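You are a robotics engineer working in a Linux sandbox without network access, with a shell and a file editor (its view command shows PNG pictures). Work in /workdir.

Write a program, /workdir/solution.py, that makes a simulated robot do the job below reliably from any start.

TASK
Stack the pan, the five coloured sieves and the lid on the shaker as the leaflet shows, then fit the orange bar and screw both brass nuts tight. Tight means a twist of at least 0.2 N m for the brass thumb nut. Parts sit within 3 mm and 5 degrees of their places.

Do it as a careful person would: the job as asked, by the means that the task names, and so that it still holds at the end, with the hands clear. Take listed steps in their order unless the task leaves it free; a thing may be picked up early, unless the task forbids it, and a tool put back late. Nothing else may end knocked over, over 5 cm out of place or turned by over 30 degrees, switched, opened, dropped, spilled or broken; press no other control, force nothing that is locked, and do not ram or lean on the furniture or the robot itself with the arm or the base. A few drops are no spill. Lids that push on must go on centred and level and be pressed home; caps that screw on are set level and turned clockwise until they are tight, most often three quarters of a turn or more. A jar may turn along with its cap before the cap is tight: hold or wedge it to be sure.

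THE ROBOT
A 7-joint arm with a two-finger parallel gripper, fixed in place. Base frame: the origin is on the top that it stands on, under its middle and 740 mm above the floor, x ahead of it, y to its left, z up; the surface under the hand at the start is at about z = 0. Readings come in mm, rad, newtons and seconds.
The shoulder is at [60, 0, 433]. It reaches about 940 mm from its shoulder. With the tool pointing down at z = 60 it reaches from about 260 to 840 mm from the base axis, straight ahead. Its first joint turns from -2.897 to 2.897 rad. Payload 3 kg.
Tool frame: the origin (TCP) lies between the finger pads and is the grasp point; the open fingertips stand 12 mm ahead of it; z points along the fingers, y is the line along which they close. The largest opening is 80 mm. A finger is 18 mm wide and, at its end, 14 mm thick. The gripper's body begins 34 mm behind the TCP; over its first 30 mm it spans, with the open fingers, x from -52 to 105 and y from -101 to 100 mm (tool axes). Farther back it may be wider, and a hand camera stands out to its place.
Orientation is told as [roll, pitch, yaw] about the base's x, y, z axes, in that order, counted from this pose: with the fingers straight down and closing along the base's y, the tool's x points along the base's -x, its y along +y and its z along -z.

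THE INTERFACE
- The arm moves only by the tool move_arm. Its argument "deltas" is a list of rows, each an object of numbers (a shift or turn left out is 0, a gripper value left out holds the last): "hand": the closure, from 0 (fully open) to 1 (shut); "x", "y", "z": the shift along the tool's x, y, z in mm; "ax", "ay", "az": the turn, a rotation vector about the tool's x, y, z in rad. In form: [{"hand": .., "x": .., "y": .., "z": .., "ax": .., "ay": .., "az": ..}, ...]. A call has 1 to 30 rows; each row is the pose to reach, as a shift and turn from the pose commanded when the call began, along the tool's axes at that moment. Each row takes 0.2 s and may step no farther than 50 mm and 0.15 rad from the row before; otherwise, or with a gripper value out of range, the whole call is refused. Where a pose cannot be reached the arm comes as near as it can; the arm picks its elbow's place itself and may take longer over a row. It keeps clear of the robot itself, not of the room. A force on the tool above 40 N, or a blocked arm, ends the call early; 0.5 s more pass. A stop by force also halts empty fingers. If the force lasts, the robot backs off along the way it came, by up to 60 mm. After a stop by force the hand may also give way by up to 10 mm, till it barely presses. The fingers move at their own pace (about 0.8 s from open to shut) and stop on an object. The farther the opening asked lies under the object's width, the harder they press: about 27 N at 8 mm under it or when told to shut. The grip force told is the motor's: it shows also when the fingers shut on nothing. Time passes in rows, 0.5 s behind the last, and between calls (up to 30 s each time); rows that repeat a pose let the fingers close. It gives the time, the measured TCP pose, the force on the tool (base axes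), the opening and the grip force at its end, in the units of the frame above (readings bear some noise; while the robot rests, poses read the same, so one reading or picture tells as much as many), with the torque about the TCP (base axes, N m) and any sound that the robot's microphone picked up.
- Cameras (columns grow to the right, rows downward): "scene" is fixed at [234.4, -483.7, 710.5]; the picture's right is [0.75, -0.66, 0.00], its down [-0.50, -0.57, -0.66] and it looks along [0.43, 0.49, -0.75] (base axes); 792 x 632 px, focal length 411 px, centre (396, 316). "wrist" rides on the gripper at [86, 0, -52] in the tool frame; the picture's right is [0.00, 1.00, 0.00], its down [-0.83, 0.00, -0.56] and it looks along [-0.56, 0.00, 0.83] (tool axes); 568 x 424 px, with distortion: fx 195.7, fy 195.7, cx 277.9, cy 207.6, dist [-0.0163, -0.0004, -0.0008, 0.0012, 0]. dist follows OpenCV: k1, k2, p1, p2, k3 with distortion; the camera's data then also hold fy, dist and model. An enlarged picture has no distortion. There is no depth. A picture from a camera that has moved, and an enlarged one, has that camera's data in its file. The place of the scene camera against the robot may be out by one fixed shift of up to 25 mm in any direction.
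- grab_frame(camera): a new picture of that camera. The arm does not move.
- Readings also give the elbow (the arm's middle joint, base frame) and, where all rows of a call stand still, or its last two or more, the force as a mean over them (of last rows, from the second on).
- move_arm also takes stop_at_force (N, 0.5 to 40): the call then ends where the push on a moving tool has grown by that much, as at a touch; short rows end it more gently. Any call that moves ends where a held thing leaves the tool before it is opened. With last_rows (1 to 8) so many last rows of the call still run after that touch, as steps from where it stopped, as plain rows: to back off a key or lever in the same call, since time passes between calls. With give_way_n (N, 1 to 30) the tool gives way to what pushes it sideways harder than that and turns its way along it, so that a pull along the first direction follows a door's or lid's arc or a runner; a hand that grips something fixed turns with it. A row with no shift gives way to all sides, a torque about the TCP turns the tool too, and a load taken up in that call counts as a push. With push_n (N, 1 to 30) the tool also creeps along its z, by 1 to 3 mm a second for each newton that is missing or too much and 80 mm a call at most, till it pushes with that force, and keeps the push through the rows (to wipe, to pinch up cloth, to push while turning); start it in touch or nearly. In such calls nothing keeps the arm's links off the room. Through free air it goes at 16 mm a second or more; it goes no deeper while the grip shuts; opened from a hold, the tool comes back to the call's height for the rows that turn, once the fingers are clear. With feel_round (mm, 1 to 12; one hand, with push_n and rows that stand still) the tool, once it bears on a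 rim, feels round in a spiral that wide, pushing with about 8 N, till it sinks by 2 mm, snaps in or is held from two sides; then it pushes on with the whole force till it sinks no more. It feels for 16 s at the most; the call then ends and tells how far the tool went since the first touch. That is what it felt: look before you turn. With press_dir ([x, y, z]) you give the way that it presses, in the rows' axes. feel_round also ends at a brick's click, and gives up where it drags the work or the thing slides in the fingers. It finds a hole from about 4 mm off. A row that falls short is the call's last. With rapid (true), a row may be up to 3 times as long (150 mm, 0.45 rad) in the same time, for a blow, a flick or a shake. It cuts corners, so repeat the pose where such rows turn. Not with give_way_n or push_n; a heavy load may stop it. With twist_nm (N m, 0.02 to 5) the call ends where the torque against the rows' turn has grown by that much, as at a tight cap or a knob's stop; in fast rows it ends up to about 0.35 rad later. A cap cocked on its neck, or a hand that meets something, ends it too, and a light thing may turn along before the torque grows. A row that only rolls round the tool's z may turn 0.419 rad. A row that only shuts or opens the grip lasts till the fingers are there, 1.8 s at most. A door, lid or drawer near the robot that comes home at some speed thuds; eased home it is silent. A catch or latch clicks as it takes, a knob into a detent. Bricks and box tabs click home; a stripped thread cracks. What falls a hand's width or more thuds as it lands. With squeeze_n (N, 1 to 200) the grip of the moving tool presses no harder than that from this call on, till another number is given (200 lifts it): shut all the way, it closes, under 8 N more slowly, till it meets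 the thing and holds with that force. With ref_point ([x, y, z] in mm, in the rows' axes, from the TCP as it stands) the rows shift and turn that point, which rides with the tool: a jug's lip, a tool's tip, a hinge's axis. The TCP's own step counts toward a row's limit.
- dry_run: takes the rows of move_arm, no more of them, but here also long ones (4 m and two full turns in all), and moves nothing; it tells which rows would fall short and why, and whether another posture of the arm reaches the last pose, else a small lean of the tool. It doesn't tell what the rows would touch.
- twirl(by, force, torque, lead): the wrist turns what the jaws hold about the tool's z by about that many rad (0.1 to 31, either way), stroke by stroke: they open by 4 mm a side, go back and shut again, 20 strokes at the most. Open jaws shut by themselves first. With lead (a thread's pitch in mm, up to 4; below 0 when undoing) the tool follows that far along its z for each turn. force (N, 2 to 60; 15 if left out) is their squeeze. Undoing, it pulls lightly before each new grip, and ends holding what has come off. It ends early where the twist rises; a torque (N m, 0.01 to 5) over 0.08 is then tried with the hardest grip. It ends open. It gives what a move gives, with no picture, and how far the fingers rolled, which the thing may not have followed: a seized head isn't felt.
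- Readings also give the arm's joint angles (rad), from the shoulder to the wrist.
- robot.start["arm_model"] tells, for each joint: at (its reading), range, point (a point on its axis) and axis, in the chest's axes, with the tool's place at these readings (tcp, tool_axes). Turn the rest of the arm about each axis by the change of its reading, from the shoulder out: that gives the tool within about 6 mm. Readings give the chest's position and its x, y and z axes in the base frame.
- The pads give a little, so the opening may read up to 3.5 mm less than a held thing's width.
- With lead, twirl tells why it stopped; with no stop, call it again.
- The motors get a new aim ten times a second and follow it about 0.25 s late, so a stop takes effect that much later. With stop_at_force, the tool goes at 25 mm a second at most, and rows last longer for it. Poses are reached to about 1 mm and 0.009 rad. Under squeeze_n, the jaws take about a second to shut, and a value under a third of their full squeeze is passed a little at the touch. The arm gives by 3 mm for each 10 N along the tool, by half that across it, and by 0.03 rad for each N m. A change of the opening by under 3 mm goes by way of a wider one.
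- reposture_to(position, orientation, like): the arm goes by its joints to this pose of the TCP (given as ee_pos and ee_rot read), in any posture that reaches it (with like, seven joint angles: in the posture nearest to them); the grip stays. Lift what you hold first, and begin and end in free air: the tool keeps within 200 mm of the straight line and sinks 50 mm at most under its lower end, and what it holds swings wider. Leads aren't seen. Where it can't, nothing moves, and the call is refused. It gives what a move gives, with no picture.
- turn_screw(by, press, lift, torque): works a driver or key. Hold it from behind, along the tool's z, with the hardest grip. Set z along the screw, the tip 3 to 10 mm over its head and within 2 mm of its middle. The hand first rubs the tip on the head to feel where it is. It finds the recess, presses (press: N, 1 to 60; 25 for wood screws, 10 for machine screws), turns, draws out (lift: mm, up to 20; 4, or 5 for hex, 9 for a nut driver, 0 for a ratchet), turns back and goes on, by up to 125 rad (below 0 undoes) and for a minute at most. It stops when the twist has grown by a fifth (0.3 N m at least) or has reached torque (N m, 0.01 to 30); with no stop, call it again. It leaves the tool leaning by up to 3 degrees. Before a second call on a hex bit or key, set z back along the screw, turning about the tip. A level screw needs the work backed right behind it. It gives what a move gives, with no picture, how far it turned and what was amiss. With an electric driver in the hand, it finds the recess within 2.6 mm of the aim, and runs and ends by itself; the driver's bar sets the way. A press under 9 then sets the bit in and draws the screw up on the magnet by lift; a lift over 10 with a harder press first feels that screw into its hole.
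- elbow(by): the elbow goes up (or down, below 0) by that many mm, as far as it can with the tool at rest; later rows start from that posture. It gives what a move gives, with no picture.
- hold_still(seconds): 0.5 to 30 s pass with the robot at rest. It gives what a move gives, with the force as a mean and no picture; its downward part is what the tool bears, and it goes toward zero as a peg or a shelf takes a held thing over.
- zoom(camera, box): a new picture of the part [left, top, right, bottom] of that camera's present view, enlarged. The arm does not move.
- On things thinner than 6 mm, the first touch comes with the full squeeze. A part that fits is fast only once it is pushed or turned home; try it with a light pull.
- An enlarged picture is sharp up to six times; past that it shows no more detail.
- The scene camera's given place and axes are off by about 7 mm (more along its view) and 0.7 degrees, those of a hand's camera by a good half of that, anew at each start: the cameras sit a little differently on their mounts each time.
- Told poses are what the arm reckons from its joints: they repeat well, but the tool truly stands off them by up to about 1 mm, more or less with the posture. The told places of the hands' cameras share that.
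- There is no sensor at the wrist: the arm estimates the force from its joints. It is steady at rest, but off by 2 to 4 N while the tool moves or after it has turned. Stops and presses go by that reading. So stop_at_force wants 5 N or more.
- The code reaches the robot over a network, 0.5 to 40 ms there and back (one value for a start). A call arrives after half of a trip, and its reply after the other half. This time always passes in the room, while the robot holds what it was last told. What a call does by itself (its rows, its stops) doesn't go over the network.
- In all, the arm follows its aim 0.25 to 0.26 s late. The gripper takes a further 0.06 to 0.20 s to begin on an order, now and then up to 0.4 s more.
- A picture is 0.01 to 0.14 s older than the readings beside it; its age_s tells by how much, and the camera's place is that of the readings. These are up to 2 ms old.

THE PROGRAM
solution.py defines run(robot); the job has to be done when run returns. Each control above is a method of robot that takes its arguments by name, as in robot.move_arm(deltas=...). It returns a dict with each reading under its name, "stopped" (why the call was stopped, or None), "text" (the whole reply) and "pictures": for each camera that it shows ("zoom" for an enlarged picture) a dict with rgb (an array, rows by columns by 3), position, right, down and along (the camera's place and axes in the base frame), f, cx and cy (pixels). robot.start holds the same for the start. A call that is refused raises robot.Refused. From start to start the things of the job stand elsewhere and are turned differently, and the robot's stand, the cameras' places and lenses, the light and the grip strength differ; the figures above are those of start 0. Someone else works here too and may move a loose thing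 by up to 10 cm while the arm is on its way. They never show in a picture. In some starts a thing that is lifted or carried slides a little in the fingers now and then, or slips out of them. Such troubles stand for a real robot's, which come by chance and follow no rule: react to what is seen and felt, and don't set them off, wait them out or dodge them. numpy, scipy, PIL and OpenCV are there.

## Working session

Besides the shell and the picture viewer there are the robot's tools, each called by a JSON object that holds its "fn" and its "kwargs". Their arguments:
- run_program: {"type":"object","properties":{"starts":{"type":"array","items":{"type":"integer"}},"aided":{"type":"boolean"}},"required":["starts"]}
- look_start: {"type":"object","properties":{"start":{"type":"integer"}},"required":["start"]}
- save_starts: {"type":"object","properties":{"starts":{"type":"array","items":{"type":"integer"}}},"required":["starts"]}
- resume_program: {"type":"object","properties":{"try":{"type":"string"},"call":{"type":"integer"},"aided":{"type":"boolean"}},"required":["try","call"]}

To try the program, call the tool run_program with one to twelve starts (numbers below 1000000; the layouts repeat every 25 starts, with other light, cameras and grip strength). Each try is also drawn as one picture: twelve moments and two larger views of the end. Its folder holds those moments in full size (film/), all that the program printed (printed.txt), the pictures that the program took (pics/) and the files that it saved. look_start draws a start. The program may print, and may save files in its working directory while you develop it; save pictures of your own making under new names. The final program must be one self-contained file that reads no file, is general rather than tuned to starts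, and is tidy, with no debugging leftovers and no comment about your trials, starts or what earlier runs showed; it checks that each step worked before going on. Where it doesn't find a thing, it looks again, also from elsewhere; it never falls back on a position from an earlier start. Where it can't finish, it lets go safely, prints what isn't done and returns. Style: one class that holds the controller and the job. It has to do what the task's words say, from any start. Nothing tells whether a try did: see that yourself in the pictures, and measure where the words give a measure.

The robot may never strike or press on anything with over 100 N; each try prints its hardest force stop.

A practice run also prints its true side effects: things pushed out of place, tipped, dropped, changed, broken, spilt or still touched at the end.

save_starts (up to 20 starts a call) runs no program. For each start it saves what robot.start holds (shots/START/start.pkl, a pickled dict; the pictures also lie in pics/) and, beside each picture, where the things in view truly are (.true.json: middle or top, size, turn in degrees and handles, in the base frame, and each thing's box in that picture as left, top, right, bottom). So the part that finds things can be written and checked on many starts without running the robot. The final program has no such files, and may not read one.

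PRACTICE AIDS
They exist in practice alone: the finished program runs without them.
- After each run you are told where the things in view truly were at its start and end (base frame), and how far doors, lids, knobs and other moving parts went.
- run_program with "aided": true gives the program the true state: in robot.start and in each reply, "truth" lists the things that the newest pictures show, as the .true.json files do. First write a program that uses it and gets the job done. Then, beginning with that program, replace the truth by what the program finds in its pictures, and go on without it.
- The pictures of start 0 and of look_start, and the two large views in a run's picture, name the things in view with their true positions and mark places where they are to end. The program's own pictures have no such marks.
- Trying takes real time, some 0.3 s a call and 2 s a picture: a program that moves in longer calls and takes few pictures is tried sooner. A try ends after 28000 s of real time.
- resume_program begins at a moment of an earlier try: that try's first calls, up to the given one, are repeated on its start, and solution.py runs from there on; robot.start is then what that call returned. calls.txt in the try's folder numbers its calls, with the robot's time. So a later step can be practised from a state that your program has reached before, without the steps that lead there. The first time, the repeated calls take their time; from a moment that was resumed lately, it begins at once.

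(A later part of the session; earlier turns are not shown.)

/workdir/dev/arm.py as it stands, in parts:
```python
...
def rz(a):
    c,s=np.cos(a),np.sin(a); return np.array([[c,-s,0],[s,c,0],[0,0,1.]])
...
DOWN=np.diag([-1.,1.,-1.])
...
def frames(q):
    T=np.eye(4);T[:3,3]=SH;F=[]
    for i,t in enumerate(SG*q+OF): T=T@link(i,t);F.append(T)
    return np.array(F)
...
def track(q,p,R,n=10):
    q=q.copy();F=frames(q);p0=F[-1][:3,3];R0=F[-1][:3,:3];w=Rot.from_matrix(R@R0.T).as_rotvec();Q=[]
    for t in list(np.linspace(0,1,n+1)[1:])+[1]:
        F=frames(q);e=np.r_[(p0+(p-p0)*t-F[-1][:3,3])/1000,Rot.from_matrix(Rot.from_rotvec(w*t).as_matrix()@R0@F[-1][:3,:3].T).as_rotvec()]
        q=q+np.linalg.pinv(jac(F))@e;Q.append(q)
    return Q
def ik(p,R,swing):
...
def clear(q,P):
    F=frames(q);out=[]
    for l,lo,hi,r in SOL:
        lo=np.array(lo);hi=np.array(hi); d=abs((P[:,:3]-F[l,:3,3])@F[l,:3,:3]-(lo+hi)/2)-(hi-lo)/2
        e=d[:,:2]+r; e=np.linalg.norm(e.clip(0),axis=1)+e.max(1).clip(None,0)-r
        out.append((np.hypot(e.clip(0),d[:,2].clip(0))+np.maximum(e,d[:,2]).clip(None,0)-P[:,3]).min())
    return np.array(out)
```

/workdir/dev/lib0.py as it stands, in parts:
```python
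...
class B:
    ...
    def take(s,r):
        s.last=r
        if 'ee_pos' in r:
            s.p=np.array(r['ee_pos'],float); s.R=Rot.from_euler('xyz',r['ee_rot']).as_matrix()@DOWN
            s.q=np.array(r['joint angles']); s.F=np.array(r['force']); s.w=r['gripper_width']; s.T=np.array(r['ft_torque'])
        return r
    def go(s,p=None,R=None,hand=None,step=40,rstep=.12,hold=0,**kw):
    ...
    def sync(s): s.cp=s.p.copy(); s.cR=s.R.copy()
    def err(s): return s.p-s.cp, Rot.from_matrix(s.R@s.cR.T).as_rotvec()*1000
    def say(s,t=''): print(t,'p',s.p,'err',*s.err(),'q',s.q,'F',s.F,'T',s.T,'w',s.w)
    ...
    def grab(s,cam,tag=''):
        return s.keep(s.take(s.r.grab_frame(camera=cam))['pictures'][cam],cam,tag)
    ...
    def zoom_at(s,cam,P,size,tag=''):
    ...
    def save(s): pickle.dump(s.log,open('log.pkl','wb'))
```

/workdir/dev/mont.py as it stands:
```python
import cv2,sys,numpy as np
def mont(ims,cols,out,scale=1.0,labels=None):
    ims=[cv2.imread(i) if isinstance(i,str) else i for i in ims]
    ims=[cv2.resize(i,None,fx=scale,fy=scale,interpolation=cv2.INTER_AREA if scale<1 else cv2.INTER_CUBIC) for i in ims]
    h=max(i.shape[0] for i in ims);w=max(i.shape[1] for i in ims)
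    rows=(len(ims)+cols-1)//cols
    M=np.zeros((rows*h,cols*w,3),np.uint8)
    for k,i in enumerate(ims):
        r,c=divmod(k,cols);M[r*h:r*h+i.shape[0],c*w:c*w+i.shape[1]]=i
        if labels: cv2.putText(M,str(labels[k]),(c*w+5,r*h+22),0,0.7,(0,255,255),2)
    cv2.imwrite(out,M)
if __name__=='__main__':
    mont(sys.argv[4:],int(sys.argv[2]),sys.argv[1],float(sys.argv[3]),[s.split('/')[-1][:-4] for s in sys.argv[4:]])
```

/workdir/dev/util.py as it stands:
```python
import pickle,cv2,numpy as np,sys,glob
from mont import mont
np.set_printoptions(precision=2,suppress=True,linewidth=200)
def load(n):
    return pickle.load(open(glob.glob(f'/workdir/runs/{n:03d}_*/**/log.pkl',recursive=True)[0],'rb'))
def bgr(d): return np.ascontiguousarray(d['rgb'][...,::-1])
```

```bash
cd /workdir; cat > dev/e3.py <<'E'
S=np.array([505.6,-215.7,0]); A=np.radians(-44.93); u=rz(A)[:,0]
P=np.array([np.r_[(S+s*74*u)[:2],z,7 if z<205 else 4] for s in(-1,1) for z in np.arange(233,40,-6)]+
  [np.r_[np.array([715,40,0])+rz(np.radians(-41))@[a,-96+z*.5,z],5] for a in range(-210,211,20) for z in range(0,266,20)])
def plan(b,cands,cap=25):
    res=[]
    for p,R in cands:
        for sw in (0,3,-3,6,-6,12,-12,20,-20,28,-28,36,-36,44,-44):
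            for q in ik(p,R,np.radians(sw)):
                if frames(q)[3,2,3]<330 or abs(q[2])>1.6: continue
                c=clear(q,P).min(); res.append((min(c,cap)-abs(sw)*.1-abs(q-b.q).sum()-10*max(0,abs(q[6]+.78)-2.3),c,q,p,R))
    r=max(res,key=lambda r:r[0]); return r[1:]
def hover(b,q,p,R,z=300):
    h=np.r_[p[:2],z]; qh=track(q,h,R)[-1]; t=b.last['time_s'] if 'time_s' in b.last else 0
    r=b.take(b.r.reposture_to(position=h.tolist(),orientation=Rot.from_matrix(R@DOWN).as_euler('xyz').tolist(),like=qh.tolist()))
    b.cp=h;b.cR=R; print('  repost',round(r['time_s']-t,1),r['stopped'],abs(b.q-qh).max().round(2),*b.err())
def tr(b,n): return [(t['centre'],t['yaw'],t['tilt']) for t in b.last['truth'] if t['name']==n]
def run(robot):
    b=B(robot); T={t['name']:t for t in robot.start['truth']}
    for k,n in enumerate(['sieve pan','blue sieve','green sieve','yellow sieve','red sieve','black sieve','sieve lid','clamp bar']):
        c=np.array(T[n]['centre']); off,gz,op=(36,31,.55) if k<6 else (0,27,.4) if k==6 else (0,14.5,.4); c[2]=gz
        ys=np.radians(np.arange(0,360,10)) if k<7 else np.radians([T[n]['yaw']+.35,T[n]['yaw']+180.35])
        cl,q,p,R=plan(b,[(c+o*rz(y)[:,1],rz(y)@DOWN) for y in ys for o in {off,-off}]); o=(p-c)@R[:,1]; print(n,cl,q,o)
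        b.go(hand=op); hover(b,q,p,R); b.go(p+[0,0,30]); b.go(p,step=10,hold=1); b.say('  at')
        b.go(hand=1.); b.say('  shut'); print('  ',b.last['finger_force'],tr(b,n))
        b.go(p+[0,0,270]); b.say('  up'); print('  ',tr(b,n))
        c=S+[0,0,36+24*k+gz if k<7 else 208+gz]
        ys=A+np.radians(np.arange(0,360,10) if k<7 else [0,180])
        cl,q,p,R=plan(b,[(c+o*rz(y)[:,1],rz(y)@DOWN) for y in ys]); print('  place',cl,q)
        hover(b,q,p,R); print('  ',tr(b,n)); b.go(p+[0,0,12 if k<7 else 40],hold=2); b.say('  over'); b.grab('wrist'); b.zoom_at('scene',c,200)
        b.go(p-[0,0,5],step=1.5,stop_at_force=6); b.say('  down'); print('   dz',b.p[2]-p[2],tr(b,n))
        b.go(hand=.8 if k<6 else .5); b.say('  open');b.go(np.r_[b.cp[:2],300]); print('  ',tr(b,n))
    b.grab('wrist'); b.zoom_at('scene',S+[0,0,130],300)
    b.save()
E
cat dev/lib0.py dev/arm.py dev/e3.py > solution.py
```

```text
(no output)
```

{"fn": "run_program", "kwargs": {"starts": [0], "aided": true}}

```text
start 0: the program ran to its end; ended at 162 s after 107 calls; force stops 0; side effects: none; picture: runs/006_start0/film.png
truly, at the start (base frame, mm): sieve pan middle [783.0, -360.0, 15.0], turned -37.0 degrees; blue sieve middle [342.0, -127.0, 15.0], turned -66.0 degrees; green sieve middle [471.0, -380.0, 15.0], turned 76.0 degrees; yellow sieve middle [466.0, -35.0, 15.0], turned -47.0 degrees; red sieve middle [368.0, -300.0, 15.0], turned -70.0 degrees; black sieve middle [359.0, 67.0, 15.0], turned -6.0 degrees; sieve lid middle [684.0, -278.0, 14.0], turned -150.0 degrees; clamp bar middle [587.0, -116.0, 6.0], turned -73.0 degrees; brass thumb nut middle [592.0, -399.0, 7.0], turned -113.0 degrees; brass thumb nut middle [630.0, -445.0, 7.0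], turned -101.0 degrees; sieve leaflet middle [715.0, 40.0, 133.0], turned -41.0 degrees
truly, at the end (base frame, mm): sieve pan middle [506.0, -216.0, 51.0], turned 70.0 degrees; blue sieve middle [506.0, -216.0, 75.0], turned -62.0 degrees; green sieve middle [401.0, -420.0, 15.0], turned 70.0 degrees; yellow sieve middle [506.0, -216.0, 99.0], turned -54.0 degrees; red sieve middle [506.0, -215.0, 123.0], turned -53.0 degrees; black sieve middle [359.0, 56.0, 15.0], turned -6.0 degrees; sieve lid middle [506.0, -216.0, 146.0], turned -165.0 degrees; clamp bar middle [506.0, -216.0, 214.0], turned -45.0 degrees; brass thumb nut middle [592.0, -399.0, 7.0], turned -113.0 degrees; brass thumb nut middle [630.0, -445.0, 7.0], turned -101.0 degrees; sieve leaflet middle [715.0, 40.0, 133.0], turned -41.0 degrees
  1.09 -2.72] F [ 0. -1.  0.] T [ 0.06 -0.08 -0.08] w 23.0
   [([684.0, -278.0, 284.0], -150.0, 0)]
  place 29.17029303134072 [ 0.35  0.36 -0.75  2.39  0.49  0.53 -2.46]
  repost 2.8 None 0.05 [-0.3  0.1 -0.2] [-2.35  3.8   2.71]
   [([505.0, -216.0, 286.0], -164.0, 0)]
  over p [ 506.  -215.5  219.3] err [0.4 0.2 0.3] [-2.44  4.8   2.71] q [ 0.35  0.32 -0.76  2.4   0.42  0.55 -2.41] F [ 0.1 -1.3  1.8] T [ 0.1  -0.12 -0.02] w 23.0
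  down p [ 506.2 -215.8  202.2] err [ 0.6 -0.1  0.2] [-2.44  4.8   2.71] q [ 0.31  0.36 -0.71  2.39  0.47  0.52 -2.45] F [-0.5  0.  -0.3] T [ 0.07 -0.11 -0.06] w 23.0
   dz -4.800000000000011 [([506.0, -216.0, 188.0], -165.0, 0)]
  open p [ 506.2 -215.9  202.3] err [ 0.6 -0.2  0.3] [ 5.16 -1.55  1.71] q [ 0.3   0.36 -0.7   2.39  0.49  0.52 -2.46] F [ 0.1 -0.5 -1.4] T [ 0.09 -0.06 -0.17] w 40.0
   [([506.0, -216.0, 146.0], -165.0, 0)]
clamp bar 24.270116731431486 [-0.16  0.85 -0.04  2.08  0.14  0.21 -2.19] 0.0
  repost 2.0 None 0.01 [-0.1 -0.2  0.5] [ 1.91  0.59 -2.61]
  at p [ 586.7 -116.2   14.5] err [-0.3 -0.2  0. ] [ 1.91  0.59 -4.61] q [-0.16  0.85 -0.04  2.08  0.14  0.21 -2.19] F [-0.2  0.  -0.6] T [ 0.   -0.22  0.09] w 48.2
  shut p [ 586.8 -115.8   14.5] err [-0.2  0.2  0. ] [ 1.91  0.59 -4.61] q [-0.16  0.85 -0.04  2.08  0.14  0.21 -2.19] F [-0.2  0.1 -1.5] T [-0.13 -0.19  0.13] w 23.8
   27.0 [([587.0, -116.0, 6.0], -73.0, 0)]
  up p [ 586.9 -116.4  284.1] err [-0.1 -0.4 -0.4] [ 2.27  2.8  -2.61] q [-0.09  0.18 -0.13  2.25  0.04  0.71 -2.12] F [ 0.9  0.8 -3.2] T [ 0.1   0.07 -0.06] w 23.8
   [([587.0, -117.0, 273.0], -73.0, 0)]
  place 21.500000000000263 [-0.45  0.21  0.    2.42  0.    0.51 -2.81]
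  repost 1.6 None 0.19 [-0.5 -0.2 -0.1] [-0.   -2.83 -4.41]
   [([506.0, -217.0, 289.0], -45.0, 0)]
  over p [ 505.7 -215.7  262.3] err [ 0.1  0.  -0.2] [ 0.71 -2.12  2.58] q [-0.26  0.12 -0.19  2.41  0.04  0.61 -2.84] F [ 1.   0.5 -2.5] T [-0.09  0.13 -0.04] w 23.8
STOP stopped in row 9: the force on the tool changed by as much as was asked; the commanded pose now lies on the row's line, as far along as the tool got
  down p [ 505.6 -215.7  253.4] err [0. 0. 0.] [0. 0. 0.] q [-0.26  0.14 -0.18  2.42  0.05  0.59 -2.85] F [-0.7  1.  -1. ] T [-0.13 -0.17 -0.04] w 23.8
   dz 30.900000000000006 [([506.0, -216.0, 242.0], -45.0, 0)]
  open p [ 505.6 -215.7  253.5] err [0.  0.  0.1] [-0.7  -0.71  0.  ] q [-0.26  0.14 -0.18  2.42  0.05  0.59 -2.85] F [-1.6  1.2  0.1] T [-0.09 -0.2  -0.07] w 39.6
   [([506.0, -216.0, 214.0], -45.0, 0)]
```

```bash
cd /workdir; sed -e 's/ q \[[^]]*\]//' -e 's/ T \[[^]]*\]//' runs/006_start0/printed.txt | cut -c1-150 | grep -v '^  open\|^  up\|^  at' | head -82
```

```text
sieve pan 47.96691657215045 [-0.44  1.5   0.    0.63 -0.    1.01 -0.96] 36.0
  repost 3.4 None 0.02 [ 0.1  -0.08 -0.1 ] [-3.23  1.61 -4.6 ]
  shut p [ 765.4 -328.8   30.9] err [ 0.4   0.02 -0.1 ] [ 1.   -1.73  1.4 ] F [-0.4  0.2  0.6] w 2.9
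   27.1 [([784.0, -361.0, 15.0], -36.0, 0)]
   [([783.0, -360.0, 285.0], -36.0, 0)]
  place 16.000000000000178 [-0.86  0.66  0.23  2.31 -0.66  0.23 -2.39]
  repost 3.7 None 0.04 [-0.58 -0.11  0.3 ] [-2.12 -2.12 -1.42]
   [([506.0, -215.0, 284.0], 69.0, 0)]
  over p [ 479.7 -241.3   78.8] err [-0.48 -0.11 -0.2 ] [-1.41 -1.41 -1.42] F [ 0.   2.2 -2.1] w 2.9
STOP stopped in row 10: the force on the tool changed by as much as was asked; the commanded pose now lies on the row's line, as far along as the tool
  down p [ 479.8 -242.    68. ] err [0. 0. 0.] [0. 0. 0.] F [ 0.7 -0.8 -2.2] w 2.9
   dz 1.0 [([506.0, -216.0, 52.0], 69.0, 0)]
   [([506.0, -216.0, 51.0], 70.0, 0)]
blue sieve 62.029281402202685 [-0.53  0.68  0.    2.81  0.   -0.35 -2.8 ] 36.0
  repost 2.1 None 0.04 [-0.02 -0.06 -0.2 ] [-2.57  3.07 -1.93]
  shut p [ 313.9 -149.8   30.8] err [-0.52  0.34 -0.2 ] [-2.82  0.25  0.07] F [ 0.7 -0.4  1. ] w 2.5
   26.8 [([343.0, -127.0, 15.0], -67.0, 0)]
   [([343.0, -126.0, 285.0], -67.0, 0)]
  place 16.000000000000064 [-0.6   0.56  0.05  2.38 -0.14  0.21 -2.77]
  repost 2.6 None 0.09 [-0.08 -0.11 -0.1 ] [-0.   -2.83 -3.41]
   [([507.0, -215.0, 284.0], -62.0, 0)]
  over p [ 479.8 -241.4  103.1] err [-0.38 -0.21  0.1 ] [-0.   -2.83 -3.41] F [ 1.2 -0.1 -0.8] w 2.5
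STOP stopped in row 11: the force on the tool changed by as much as was asked; the commanded pose now lies on the row's line, as far along as the tool
  down p [ 480.  -241.6   91.1] err [0. 0. 0.] [0. 0. 0.] F [-1.   0.5  0. ] w 2.5
   dz 0.09999999999999432 [([506.0, -216.0, 75.0], -62.0, 0)]
   [([506.0, -216.0, 75.0], -62.0, 0)]
green sieve 48.67447173358496 [-0.81  0.82  0.    2.07  0.    0.25 -2.9 ] 36.0
  repost 1.9 None 0.01 [ 0.18  1.   -0.2 ] [-2.46 -3.74  3.61]
  shut p [ 440.1 -398.5   30.6] err [ 0.28 -0.5  -0.4 ] [-0.73 -2.73  3.61] F [-1.3  0.2  0.1] w 2.9
   27.3 [([472.0, -380.0, 15.0], 75.0, 0)]
STOP stopped in row 7: the held thing left the tool; the commanded pose is now the measured one
   [([401.0, -420.0, 15.0], 70.0, 0)]
  place 16.000000000000014 [-0.52  0.49  0.    2.4   0.    0.25 -2.88]
  repost 2.5 None 0.13 [ 0.12 -1.01  0.3 ] [ 0.7  -2.12 -5.42]
   [([401.0, -420.0, 15.0], 70.0, 0)]
  over p [ 480.5 -241.9  127. ] err [ 0.32 -0.71  0.  ] [ 0.7  -2.12 -5.42] F [0.1 0.4 0.9] w 0.0
  down p [ 480.2 -241.3  110.5] err [ 0.02 -0.11  0.5 ] [ 0.71 -2.12 -3.42] F [-0.3 -1.2 -0.7] w 0.0
   dz -4.5 [([401.0, -420.0, 15.0], 70.0, 0)]
   [([401.0, -420.0, 15.0], 70.0, 0)]
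yellow sieve 43.7608487968095 [-0.16  0.67  0.    2.58  0.   -0.11 -2.61] 36.0
  repost 1.5 None 0.01 [-0.16  0.88  0.4 ] [-1.29 -1.53 -3.46]
  shut p [443.  -62.3  31.5] err [0.14 0.28 0.5 ] [ 1.29  1.53 -3.46] F [-1.1 -0.2  0.2] w 2.5
   27.0 [([467.0, -34.0, 15.0], -46.0, 0)]
   [([466.0, -34.0, 284.0], -49.0, 0)]
  place 15.999999999999972 [-0.52  0.42  0.    2.42  0.    0.3  -2.88]
  repost 2.5 None 0.19 [ 0.42  0.19 -0.6 ] [ 2.83 -2.83 -4.42]
   [([507.0, -215.0, 283.0], -54.0, 0)]
  over p [ 479.7 -241.4  151.3] err [-0.48 -0.21  0.3 ] [ 2.83 -2.83 -4.42] F [-0.1 -0.6 -2.4] w 2.2
  down p [ 480.5 -241.4  134.3] err [ 0.32 -0.21  0.3 ] [ 2.83 -2.83 -4.42] F [-0.2  0.3  0.9] w 2.2
   dz -4.699999999999989 [([506.0, -215.0, 118.0], -54.0, 0)]
   [([506.0, -216.0, 99.0], -54.0, 0)]
red sieve 58.0597811734485 [-0.85  0.69  0.    2.49  0.   -0.03 -2.95] 36.0
  repost 1.5 None 0.05 [-0.32  0.1   0.4 ] [ 4.46  0.27 -0.4 ]
  shut p [ 337.  -317.5   30.9] err [ 0.18  0.5  -0.1 ] [ 2.73 -0.73  1.6 ] F [ 0.1 -0.1  2. ] w 2.2
   27.3 [([369.0, -299.0, 15.0], -68.0, 0)]
   [([368.0, -299.0, 285.0], -68.0, 0)]
  place 16.00000000000002 [-0.52  0.35  0.    2.44  0.    0.35 -2.88]
  repost 1.7 None 0.15 [0.92 0.69 0.4 ] [-2.83 -0.    0.58]
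   [([507.0, -214.0, 284.0], -53.0, 0)]
  over p [ 479.9 -241.   174.9] err [-0.28  0.19 -0.1 ] [ 0.    0.   -1.42] F [-1.   0.5  0.4] w 2.2
  down p [ 480.3 -241.3  158.4] err [ 0.12 -0.11  0.4 ] [ 0.    0.   -1.42] F [ 0.4 -1.2  0.4] w 2.2
   dz -4.599999999999994 [([506.0, -215.0, 142.0], -53.0, 0)]
   [([506.0, -215.0, 123.0], -53.0, 0)]
black sieve 99.18036085137693 [ 0.11  0.68  0.    2.82  0.   -0.36 -2.86] 36.0
  repost 2.0 None 0.03 [ 0.15 -0.15 -0.2 ] [-2.66 -3.59  1.94]
  shut p [352.9  31.6  30.8] err [ 0.15  0.05 -0.2 ] [ 0.    0.   -0.06] F [ 0.6  0.1 -0.1] w 2.9
   27.2 [([360.0, 68.0, 15.0], -6.0, 0)]
STOP stopped in row 4: the held thing left the tool; the commanded pose is now the measured one
   [([359.0, 56.0, 15.0], -6.0, 0)]
  place 18.999999999999915 [-0.41  0.29 -0.1   2.45  0.07  0.41 -2.93]
  repost 3.0 None 0.67 [-0.38 -0.41  0.2 ] [0.7  3.54 3.59]
   [([359.0, 56.0, 15.0], -6.0, 0)]
  over p [ 479.5 -240.9  198.8] err [-0.68  0.29 -0.2 ] [ 0.    2.83 -3.41] F [ 0.4  0.2 -1.4] w 0.0
  down p [ 480.5 -240.4  181.9] err [ 0.32  0.79 -0.1 ] [ 0.    2.83 -3.41] F [ 0.9 -0.2  2.3] w 0.0
   dz -5.099999999999994 [([359.0, 56.0, 15.0], -6.0, 0)]
   [([359.0, 56.0, 15.0], -6.0, 0)]
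sieve lid 28.871156078356073 [ 0.14  1.27 -0.69  1.43  0.99  0.81 -2.83] 0.0
  repost 2.1 None 0.07 [-0.1 -0.2  0.3] [-3.59  4.01  2.13]
  shut p [ 683.6 -278.    27.5] err [-0.4  0.   0.5] [-1.19 -2.56  2.14] F [-0.8 -1.3  2.1] w 23.0
   26.5 [([684.0, -278.0, 14.0], -150.0, 0)]
   [([684.0, -278.0, 284.0], -150.0, 0)]
  place 29.17029303134072 [ 0.35  0.36 -0.75  2.39  0.49  0.53 -2.46]
```

```bash
cd /workdir/dev; python3 -c "
from util import *
L=load(6)
mont([cv2.resize(bgr(L[i]),(568,440)) for i in (0,2,12,14,1,3,13,15)],4,'a.png',.8)"
```

```text
(no output)
```

View /workdir/dev/a.png

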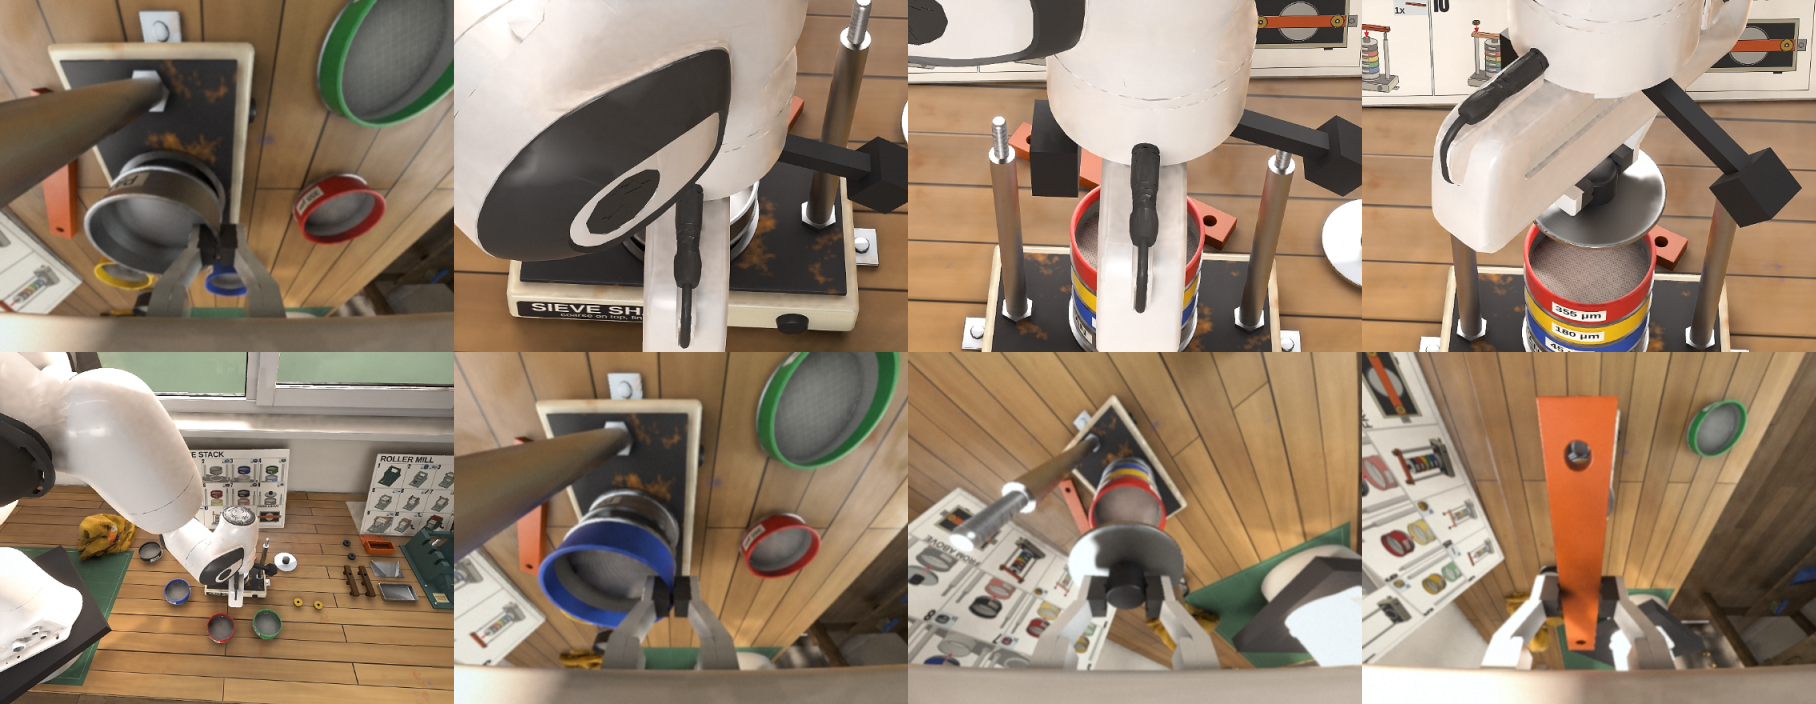

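```bash
cd /workdir; sed '/^def run/,$d' dev/e3.py | sed "s/; print('  repost'.*//" > dev/e3h.py; cat > dev/e4.py <<'E'
def run(robot):
    b=B(robot)
    for mode,off,gz,op,sq in (('dia',0,26,0,200),('rimdeep',37,24,.55,200),('rim',37,31,.55,200),('rimsoft',37,28,.55,12)):
      for n in ['blue sieve','green sieve','yellow sieve','red sieve','black sieve']:
        b.grab('scene')
        if not tr(b,n): b.grab('wrist')
        if not tr(b,n): print('unseen',n); continue
        c=np.array(tr(b,n)[0][0]); c[2]=gz; s=[tr(b,n)]
        if s[0][0][2]>3: continue
        cl,q,p,R=plan(b,[(c+o*rz(y)[:,1],rz(y)@DOWN) for y in np.radians(np.arange(0,360,10)) for o in {off,-off}])
        b.go(hand=op); hover(b,q,p,R); b.grab('wrist'); b.go(p+[0,0,30]); b.go(p,step=5,stop_at_force=8); s.append(round(b.p[2],1))
        b.go(hand=1.,squeeze_n=sq); s+=[b.w,b.last['finger_force'],tr(b,n)]
        for i in range(2):
            r=b.go(p+[0,0,270]); s+=[b.w,tr(b,n)]
            if r['stopped']: break
            r=b.go(p+[0,0,20]); 
            if r['stopped']: break
        else: b.go(p,step=10)
        b.go(hand=op); b.go(p+[0,0,270]); print(mode,n[:5],*s)
E
cat dev/lib0.py dev/arm.py dev/e3h.py dev/e4.py > solution.py
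```

```text
(no output)
```

{"fn": "run_program", "kwargs": {"starts": [0,25], "aided": true}}

```text
start 0: the program ran to its end; ended at 402 s after 273 calls; force stops 0; side effects: none; picture: runs/007_start0/film.png
truly, at the start (base frame, mm): sieve pan middle [783.0, -360.0, 15.0], turned -37.0 degrees; blue sieve middle [342.0, -127.0, 15.0], turned -66.0 degrees; green sieve middle [471.0, -380.0, 15.0], turned 76.0 degrees; yellow sieve middle [466.0, -35.0, 15.0], turned -47.0 degrees; red sieve middle [368.0, -300.0, 15.0], turned -70.0 degrees; black sieve middle [359.0, 67.0, 15.0], turned -6.0 degrees; sieve lid middle [684.0, -278.0, 14.0], turned -150.0 degrees; clamp bar middle [587.0, -116.0, 6.0], turned -73.0 degrees; brass thumb nut middle [592.0, -399.0, 7.0], turned -113.0 degrees; brass thumb nut middle [630.0, -445.0, 7.0], turned -101.0 degrees; sieve leaflet middle [715.0, 40.0, 133.0], turned -41.0 degrees
truly, at the end (base frame, mm): sieve pan middle [783.0, -360.0, 15.0], turned -37.0 degrees; blue sieve middle [341.0, -126.0, 15.0], turned -68.0 degrees; green sieve middle [470.0, -381.0, 15.0], turned 82.0 degrees; yellow sieve middle [460.0, -29.0, 15.0], turned -52.0 degrees; red sieve middle [400.0, -281.0, 15.0], turned -78.0 degrees; black sieve middle [359.0, 67.0, 15.0], turned -6.0 degrees; sieve lid middle [684.0, -278.0, 14.0], turned -150.0 degrees; clamp bar middle [587.0, -116.0, 6.0], turned -73.0 degrees; brass thumb nut middle [592.0, -399.0, 7.0], turned -113.0 degrees; brass thumb nut middle [630.0, -445.0, 7.0], turned -101.0 degrees; yellow t-shirt middle [277.0, 234.0, 35.0], its own corners (two of the hem, then the upper outer ends) [[337.0, 288.0, 2.0], [296.0, 221.0, 1.0], [195.0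, 292.0, 1.0], [371.0, 225.0, 3.0]], the middle of its top edge [174.0, 206.0, 2.0], 17% lying open; sieve leaflet middle [715.0, 40.0, 133.0], turned -41.0 degrees
27.0, 285.0], -68.0, 0)]
rimdeep green [([471.0, -380.0, 15.0], 80.0, 0)] 24.1 2.5 26.9 [([471.0, -380.0, 15.0], 81.0, 0)] 2.5 [([470.0, -380.0, 285.0], 81.0, 0)] 2.5 [([470.0, -380.0, 285.0], 81.0, 1)]
rimdeep yello [([459.0, -29.0, 15.0], -48.0, 0)] 24.0 2.2 26.3 [([459.0, -29.0, 15.0], -48.0, 0)] 2.2 [([459.0, -29.0, 284.0], -51.0, 1)] 2.2 [([459.0, -29.0, 285.0], -51.0, 1)]
rimdeep red s [([399.0, -281.0, 15.0], -79.0, 0)] 23.7 2.2 27.3 [([400.0, -281.0, 15.0], -78.0, 0)] 2.2 [([400.0, -280.0, 285.0], -78.0, 1)] 2.2 [([399.0, -281.0, 285.0], -78.0, 1)]
rimdeep black [([359.0, 67.0, 15.0], -10.0, 0)] 24.5 2.2 26.5 [([359.0, 67.0, 15.0], -11.0, 0)] 2.2 [([359.0, 67.0, 284.0], -11.0, 0)] 2.2 [([359.0, 67.0, 285.0], -11.0, 1)]
rim blue  [([341.0, -127.0, 15.0], -68.0, 0)] 248.8 0.0 20.5 [([341.0, -127.0, 15.0], -68.0, 0)] 0.0 [([341.0, -127.0, 15.0], -68.0, 0)] 0.0 [([341.0, -127.0, 15.0], -68.0, 0)]
rim green [([470.0, -380.0, 15.0], 81.0, 0)] 31.4 1.8 27.0 [([470.0, -380.0, 15.0], 82.0, 0)] 1.8 [([470.0, -380.0, 284.0], 82.0, 0)] 1.8 [([470.0, -380.0, 285.0], 82.0, 0)]
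rim yello [([459.0, -29.0, 15.0], -51.0, 0)] 31.2 2.2 26.7 [([460.0, -29.0, 15.0], -52.0, 0)] 2.2 [([459.0, -29.0, 284.0], -52.0, 0)] 2.2 [([460.0, -29.0, 285.0], -52.0, 0)]
rim red s [([400.0, -281.0, 15.0], -78.0, 0)] 30.4 2.9 27.3 [([400.0, -281.0, 15.0], -78.0, 0)] 2.9 [([399.0, -281.0, 285.0], -78.0, 0)] 2.9 [([399.0, -281.0, 285.0], -78.0, 0)]
rim black [([359.0, 67.0, 15.0], -10.0, 0)] 30.8 2.5 26.9 [([360.0, 67.0, 15.0], -12.0, 0)] 2.5 [([359.0, 67.0, 285.0], -12.0, 0)] 2.5 [([359.0, 67.0, 285.0], -12.0, 1)]
rimsoft blue  [([341.0, -127.0, 15.0], -68.0, 0)] 28.3 2.9 26.5 [([341.0, -127.0, 15.0], -68.0, 0)] 3.2 [([340.0, -127.0, 284.0], -68.0, 0)] 3.2 [([340.0, -126.0, 285.0], -68.0, 0)]
rimsoft green [([470.0, -380.0, 15.0], 82.0, 0)] 28.5 2.9 10.5 [([470.0, -380.0, 15.0], 82.0, 0)] 2.9 [([469.0, -380.0, 285.0], 82.0, 0)] 2.9 [([469.0, -380.0, 286.0], 82.0, 0)]
rimsoft yello [([460.0, -29.0, 15.0], -52.0, 0)] 28.2 3.2 10.6 [([460.0, -29.0, 15.0], -52.0, 0)] 3.2 [([459.0, -30.0, 285.0], -52.0, 0)] 3.2 [([459.0, -29.0, 285.0], -52.0, 0)]
rimsoft red s [([400.0, -281.0, 15.0], -78.0, 0)] 28.0 2.9 26.8 [([400.0, -281.0, 15.0], -77.0, 0)] 3.2 [([399.0, -281.0, 286.0], -78.0, 0)] 3.2 [([400.0, -281.0, 286.0], -78.0, 0)]
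rimsoft black [([359.0, 67.0, 15.0], -7.0, 0)] 28.4 2.2 11.1 [([359.0, 67.0, 15.0], -8.0, 0)] 2.2 [([359.0, 66.0, 285.0], -8.0, 0)] 2.2 [([359.0, 67.0, 284.0], -6.0, 0)]

start 25: the program ran to its end; ended at 420 s after 276 calls; force stops 0; side effects: none; picture: runs/007_start25/film.png
truly, at the start (base frame, mm): sieve pan middle [783.0, -360.0, 15.0], turned -37.0 degrees; blue sieve middle [342.0, -127.0, 15.0], turned -66.0 degrees; green sieve middle [471.0, -380.0, 15.0], turned 76.0 degrees; yellow sieve middle [466.0, -35.0, 15.0], turned -47.0 degrees; red sieve middle [368.0, -300.0, 15.0], turned -70.0 degrees; black sieve middle [359.0, 67.0, 15.0], turned -6.0 degrees; sieve lid middle [684.0, -278.0, 14.0], turned -150.0 degrees; clamp bar middle [587.0, -116.0, 6.0], turned -73.0 degrees; brass thumb nut middle [592.0, -399.0, 7.0], turned -113.0 degrees; brass thumb nut middle [630.0, -445.0, 7.0], turned -101.0 degrees
truly, at the end (base frame, mm): sieve pan middle [783.0, -360.0, 15.0], turned -37.0 degrees; blue sieve middle [341.0, -127.0, 15.0], turned -68.0 degrees; green sieve middle [471.0, -380.0, 15.0], turned 78.0 degrees; yellow sieve middle [464.0, -35.0, 15.0], turned -45.0 degrees; red sieve middle [365.0, -299.0, 15.0], turned -68.0 degrees; black sieve middle [357.0, 68.0, 15.0], turned 2.0 degrees; sieve lid middle [684.0, -278.0, 14.0], turned -150.0 degrees; clamp bar middle [587.0, -116.0, 6.0], turned -73.0 degrees; brass thumb nut middle [592.0, -399.0, 7.0], turned -113.0 degrees; brass thumb nut middle [630.0, -445.0, 7.0], turned -101.0 degrees; yellow t-shirt middle [277.0, 234.0, 35.0], its own corners (two of the hem, then the upper outer ends) [[337.0, 288.0, 2.0], [296.0, 221.0, 1.0], [195.0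, 292.0, 1.0], [371.0, 225.0, 3.0]], the middle of its top edge [174.0, 206.0, 2.0], 17% lying open; sieve leaflet middle [715.0, 40.0, 133.0], turned -41.0 degrees
, 0)] 0.0 [([341.0, -127.0, 15.0], -66.0, 0)]
rimdeep green [([472.0, -381.0, 15.0], 76.0, 0)] 23.7 2.4 40.9 [([472.0, -381.0, 15.0], 76.0, 0)] 2.4 [([472.0, -381.0, 285.0], 77.0, 0)] 2.4 [([472.0, -381.0, 285.0], 77.0, 0)]
rimdeep yello [([465.0, -35.0, 15.0], -47.0, 0)] 24.1 2.2 40.7 [([464.0, -35.0, 15.0], -45.0, 0)] 2.2 [([463.0, -35.0, 284.0], -45.0, 1)] 2.2 [([464.0, -35.0, 284.0], -45.0, 1)]
rimdeep red s [([367.0, -300.0, 15.0], -69.0, 0)] 24.2 2.9 41.2 [([367.0, -300.0, 15.0], -69.0, 0)] 2.9 [([366.0, -299.0, 284.0], -69.0, 0)] 2.9 [([367.0, -299.0, 284.0], -69.0, 0)]
rimdeep black [([358.0, 67.0, 15.0], 0.0, 0)] 24.0 2.7 41.3 [([357.0, 66.0, 15.0], 1.0, 0)] 2.7 [([357.0, 67.0, 285.0], 1.0, 1)] 2.7 [([357.0, 66.0, 284.0], 1.0, 1)]
rim blue  [([341.0, -127.0, 15.0], -66.0, 0)] 31.3 2.6 41.1 [([340.0, -127.0, 15.0], -68.0, 0)] 2.6 [([340.0, -127.0, 284.0], -68.0, 0)] 2.6 [([341.0, -127.0, 285.0], -68.0, 0)]
rim green [([472.0, -381.0, 15.0], 77.0, 0)] 31.7 1.8 41.3 [([472.0, -381.0, 15.0], 77.0, 0)] 1.6 [([472.0, -381.0, 282.0], 76.0, 0)] 1.6 [([472.0, -381.0, 282.0], 76.0, 0)]
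rim yello [([465.0, -35.0, 15.0], -45.0, 0)] 31.1 2.4 40.2 [([464.0, -35.0, 15.0], -46.0, 0)] 2.4 [([464.0, -35.0, 284.0], -46.0, 0)] 2.4 [([465.0, -35.0, 284.0], -46.0, 0)]
rim red s [([367.0, -299.0, 15.0], -69.0, 0)] 31.1 1.8 40.5 [([366.0, -299.0, 15.0], -69.0, 0)] 1.6 [([366.0, -298.0, 285.0], -69.0, 0)] 1.6 [([366.0, -298.0, 285.0], -69.0, 0)]
rim black [([357.0, 67.0, 15.0], 1.0, 0)] 31.2 1.8 41.1 [([357.0, 67.0, 15.0], 1.0, 0)] 1.8 [([357.0, 67.0, 285.0], 1.0, 0)] 1.8 [([357.0, 67.0, 285.0], 1.0, 0)]
rimsoft blue  [([341.0, -127.0, 15.0], -68.0, 0)] 218.2 0.0 0.0 [([341.0, -127.0, 15.0], -68.0, 0)] 0.0 [([341.0, -127.0, 15.0], -68.0, 0)] 0.0 [([341.0, -127.0, 15.0], -68.0, 0)]
rimsoft green [([472.0, -381.0, 15.0], 76.0, 0)] 28.0 2.9 13.5 [([471.0, -380.0, 15.0], 78.0, 0)] 2.9 [([471.0, -380.0, 285.0], 78.0, 0)] 2.9 [([471.0, -381.0, 286.0], 78.0, 0)]
rimsoft yello [([465.0, -35.0, 15.0], -44.0, 0)] 27.6 3.0 10.9 [([464.0, -35.0, 15.0], -45.0, 0)] 3.0 [([464.0, -35.0, 285.0], -45.0, 0)] 3.0 [([463.0, -35.0, 284.0], -45.0, 0)]
rimsoft red s [([366.0, -299.0, 15.0], -69.0, 0)] 28.0 2.7 13.1 [([365.0, -299.0, 15.0], -71.0, 0)] 2.7 [([365.0, -298.0, 285.0], -72.0, 0)] 2.2 [([366.0, -298.0, 284.0], -68.0, 0)]
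rimsoft black [([357.0, 67.0, 15.0], 3.0, 0)] 28.0 2.6 12.4 [([358.0, 67.0, 15.0], 2.0, 0)] 2.6 [([357.0, 68.0, 285.0], 1.0, 0)] 2.6 [([357.0, 67.0, 285.0], 1.0, 0)]
```

```bash
cd /workdir; for s in 0 25; do grep -v '^rim.* \(green\|yello\|red\|black\)' runs/007_start$s/printed.txt | sed 's/\.0//g' | cut -c1-190; done
```

```text
dia blue  [([342, -127, 15], -66, 0)] 25.7 76.7 27.1 [([342, -127, 15], -67, 0)] 76.7 [([341, -126, 285], -66, 0)] 76.7 [([341, -127, 285], -66, 0)]
dia green [([471, -380, 15], 76, 0)] 25.9 76.7 26.3 [([471, -380, 15], 76, 0)] 76.7 [([471, -380, 285], 76, 0)] 76 [([471, -380, 285], 80, 0)]
STOP stopped in row 7: the held thing left the tool; the commanded pose is now the measured one
dia yello [([466, -35, 15], -47, 0)] 25.8 76.7 26.9 [([466, -35, 15], -47, 0)] 0 [([459, -29, 15], -48, 0)]
STOP stopped in row 7: the held thing left the tool; the commanded pose is now the measured one
dia red s [([368, -300, 15], -70, 0)] 26 76.3 27.4 [([368, -300, 15], -70, 0)] 76 [([368, -299, 284], -74, 0)]
dia black [([359, 67, 15], -6, 0)] 25.4 76.7 27.1 [([359, 67, 15], -6, 0)] 76.7 [([359, 66, 284], -9, 0)] 76.3 [([358, 67, 284], -10, 0)]
rimdeep blue  [([341, -127, 15], -66, 0)] 23.9 2.2 27.3 [([341, -127, 15], -67, 0)] 2.2 [([340, -127, 285], -67, 0)] 2.2 [([340, -127, 285], -68, 0)]
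rim blue  [([341, -127, 15], -68, 0)] 248.8 0 20.5 [([341, -127, 15], -68, 0)] 0 [([341, -127, 15], -68, 0)] 0 [([341, -127, 15], -68, 0)]
rimsoft blue  [([341, -127, 15], -68, 0)] 28.3 2.9 26.5 [([341, -127, 15], -68, 0)] 3.2 [([340, -127, 284], -68, 0)] 3.2 [([340, -126, 285], -68, 0)]
dia blue  [([342, -127, 15], -66, 0)] 25.6 76.2 40.9 [([342, -127, 15], -66, 0)] 76.2 [([342, -126, 285], -66, 0)] 76.2 [([341, -127, 285], -66, 0)]
dia green [([471, -380, 15], 76, 0)] 25.6 75.4 40.7 [([471, -380, 15], 76, 0)] 75.2 [([471, -379, 278], 76, 0)] 75.2 [([471, -379, 278], 76, 0)]
dia yello [([466, -35, 15], -47, 0)] 25.9 76.3 40.4 [([466, -35, 15], -47, 0)] 76.3 [([465, -35, 285], -47, 0)] 76.3 [([465, -35, 285], -47, 0)]
STOP stopped in row 7: the held thing left the tool; the commanded pose is now the measured one
dia red s [([368, -300, 15], -70, 0)] 26 76.6 41.5 [([368, -300, 15], -70, 0)] 0 [([367, -300, 15], -69, 0)]
dia black [([359, 67, 15], -6, 0)] 26 76.5 41.3 [([359, 67, 15], -6, 0)] 76.2 [([358, 67, 284], -3, 0)] 76.2 [([358, 67, 284], -3, 0)]
rimdeep blue  [([341, -127, 15], -66, 0)] 249.5 0 31.8 [([341, -127, 15], -66, 0)] 0 [([341, -127, 15], -66, 0)] 0 [([341, -127, 15], -66, 0)]
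rim blue  [([341, -127, 15], -66, 0)] 31.3 2.6 41.1 [([340, -127, 15], -68, 0)] 2.6 [([340, -127, 284], -68, 0)] 2.6 [([341, -127, 285], -68, 0)]
rimsoft blue  [([341, -127, 15], -68, 0)] 218.2 0 0 [([341, -127, 15], -68, 0)] 0 [([341, -127, 15], -68, 0)] 0 [([341, -127, 15], -68, 0)]
```

```bash
cd /workdir; cat > dev/e4.py <<'E'
import builtins
def run(robot):
    global P,print
    f=open('out.txt','w'); print=lambda *a: builtins.print(*a,file=f,flush=True)
    b=B(robot); T=robot.start['truth']
    for t in T:
        n=t['name']; c=np.array(t['centre'])
        if n in('sieve leaflet','yellow t-shirt','sieve pan'): continue
        off,gz,op={'sieve lid':(0,24,.4),'clamp bar':(0,14.5,.4),'brass thumb nut':(0,15,.4)}.get(n,(37,26,.55)); c[2]=gz
        ys=np.radians(np.arange(0,360,10)) if n!='clamp bar' else np.radians([t['yaw'],t['yaw']+180])
        cl,q,p,R=plan(b,[(c+o*rz(y)[:,1],rz(y)@DOWN) for y in ys for o in {off,-off}])
        b.go(hand=op); hover(b,q,p,R); b.grab('wrist'); q0=b.q; r=b.go(p+[0,0,30])
        if abs(b.p[2]-p[2]-30)>3:
            print('SHORT',q,q0,r['text']); b.sync(); b.go(p+[0,0,270],R); continue
        b.go(p,step=10); b.go(hand=1.); s=[b.w,b.last['finger_force'],tr(b,n)]
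        for i,z in enumerate((270,20,270,20)):
            r=b.go(p+[0,0,z])
            if r['stopped'] or i in(0,3): s+=[i,round(b.p[2]-gz),b.w,tr(b,n)]
            if r['stopped']: b.take(robot.hold_still(seconds=3)); s+=['DROP',tr(b,n)]; break
        else: b.go(p,step=10)
        b.go(hand=op); b.go(p+[0,0,270]); print(n[:9],*s)
E
cat dev/lib0.py dev/arm.py dev/e3h.py dev/e4.py > solution.py
```

```text
(no output)
```

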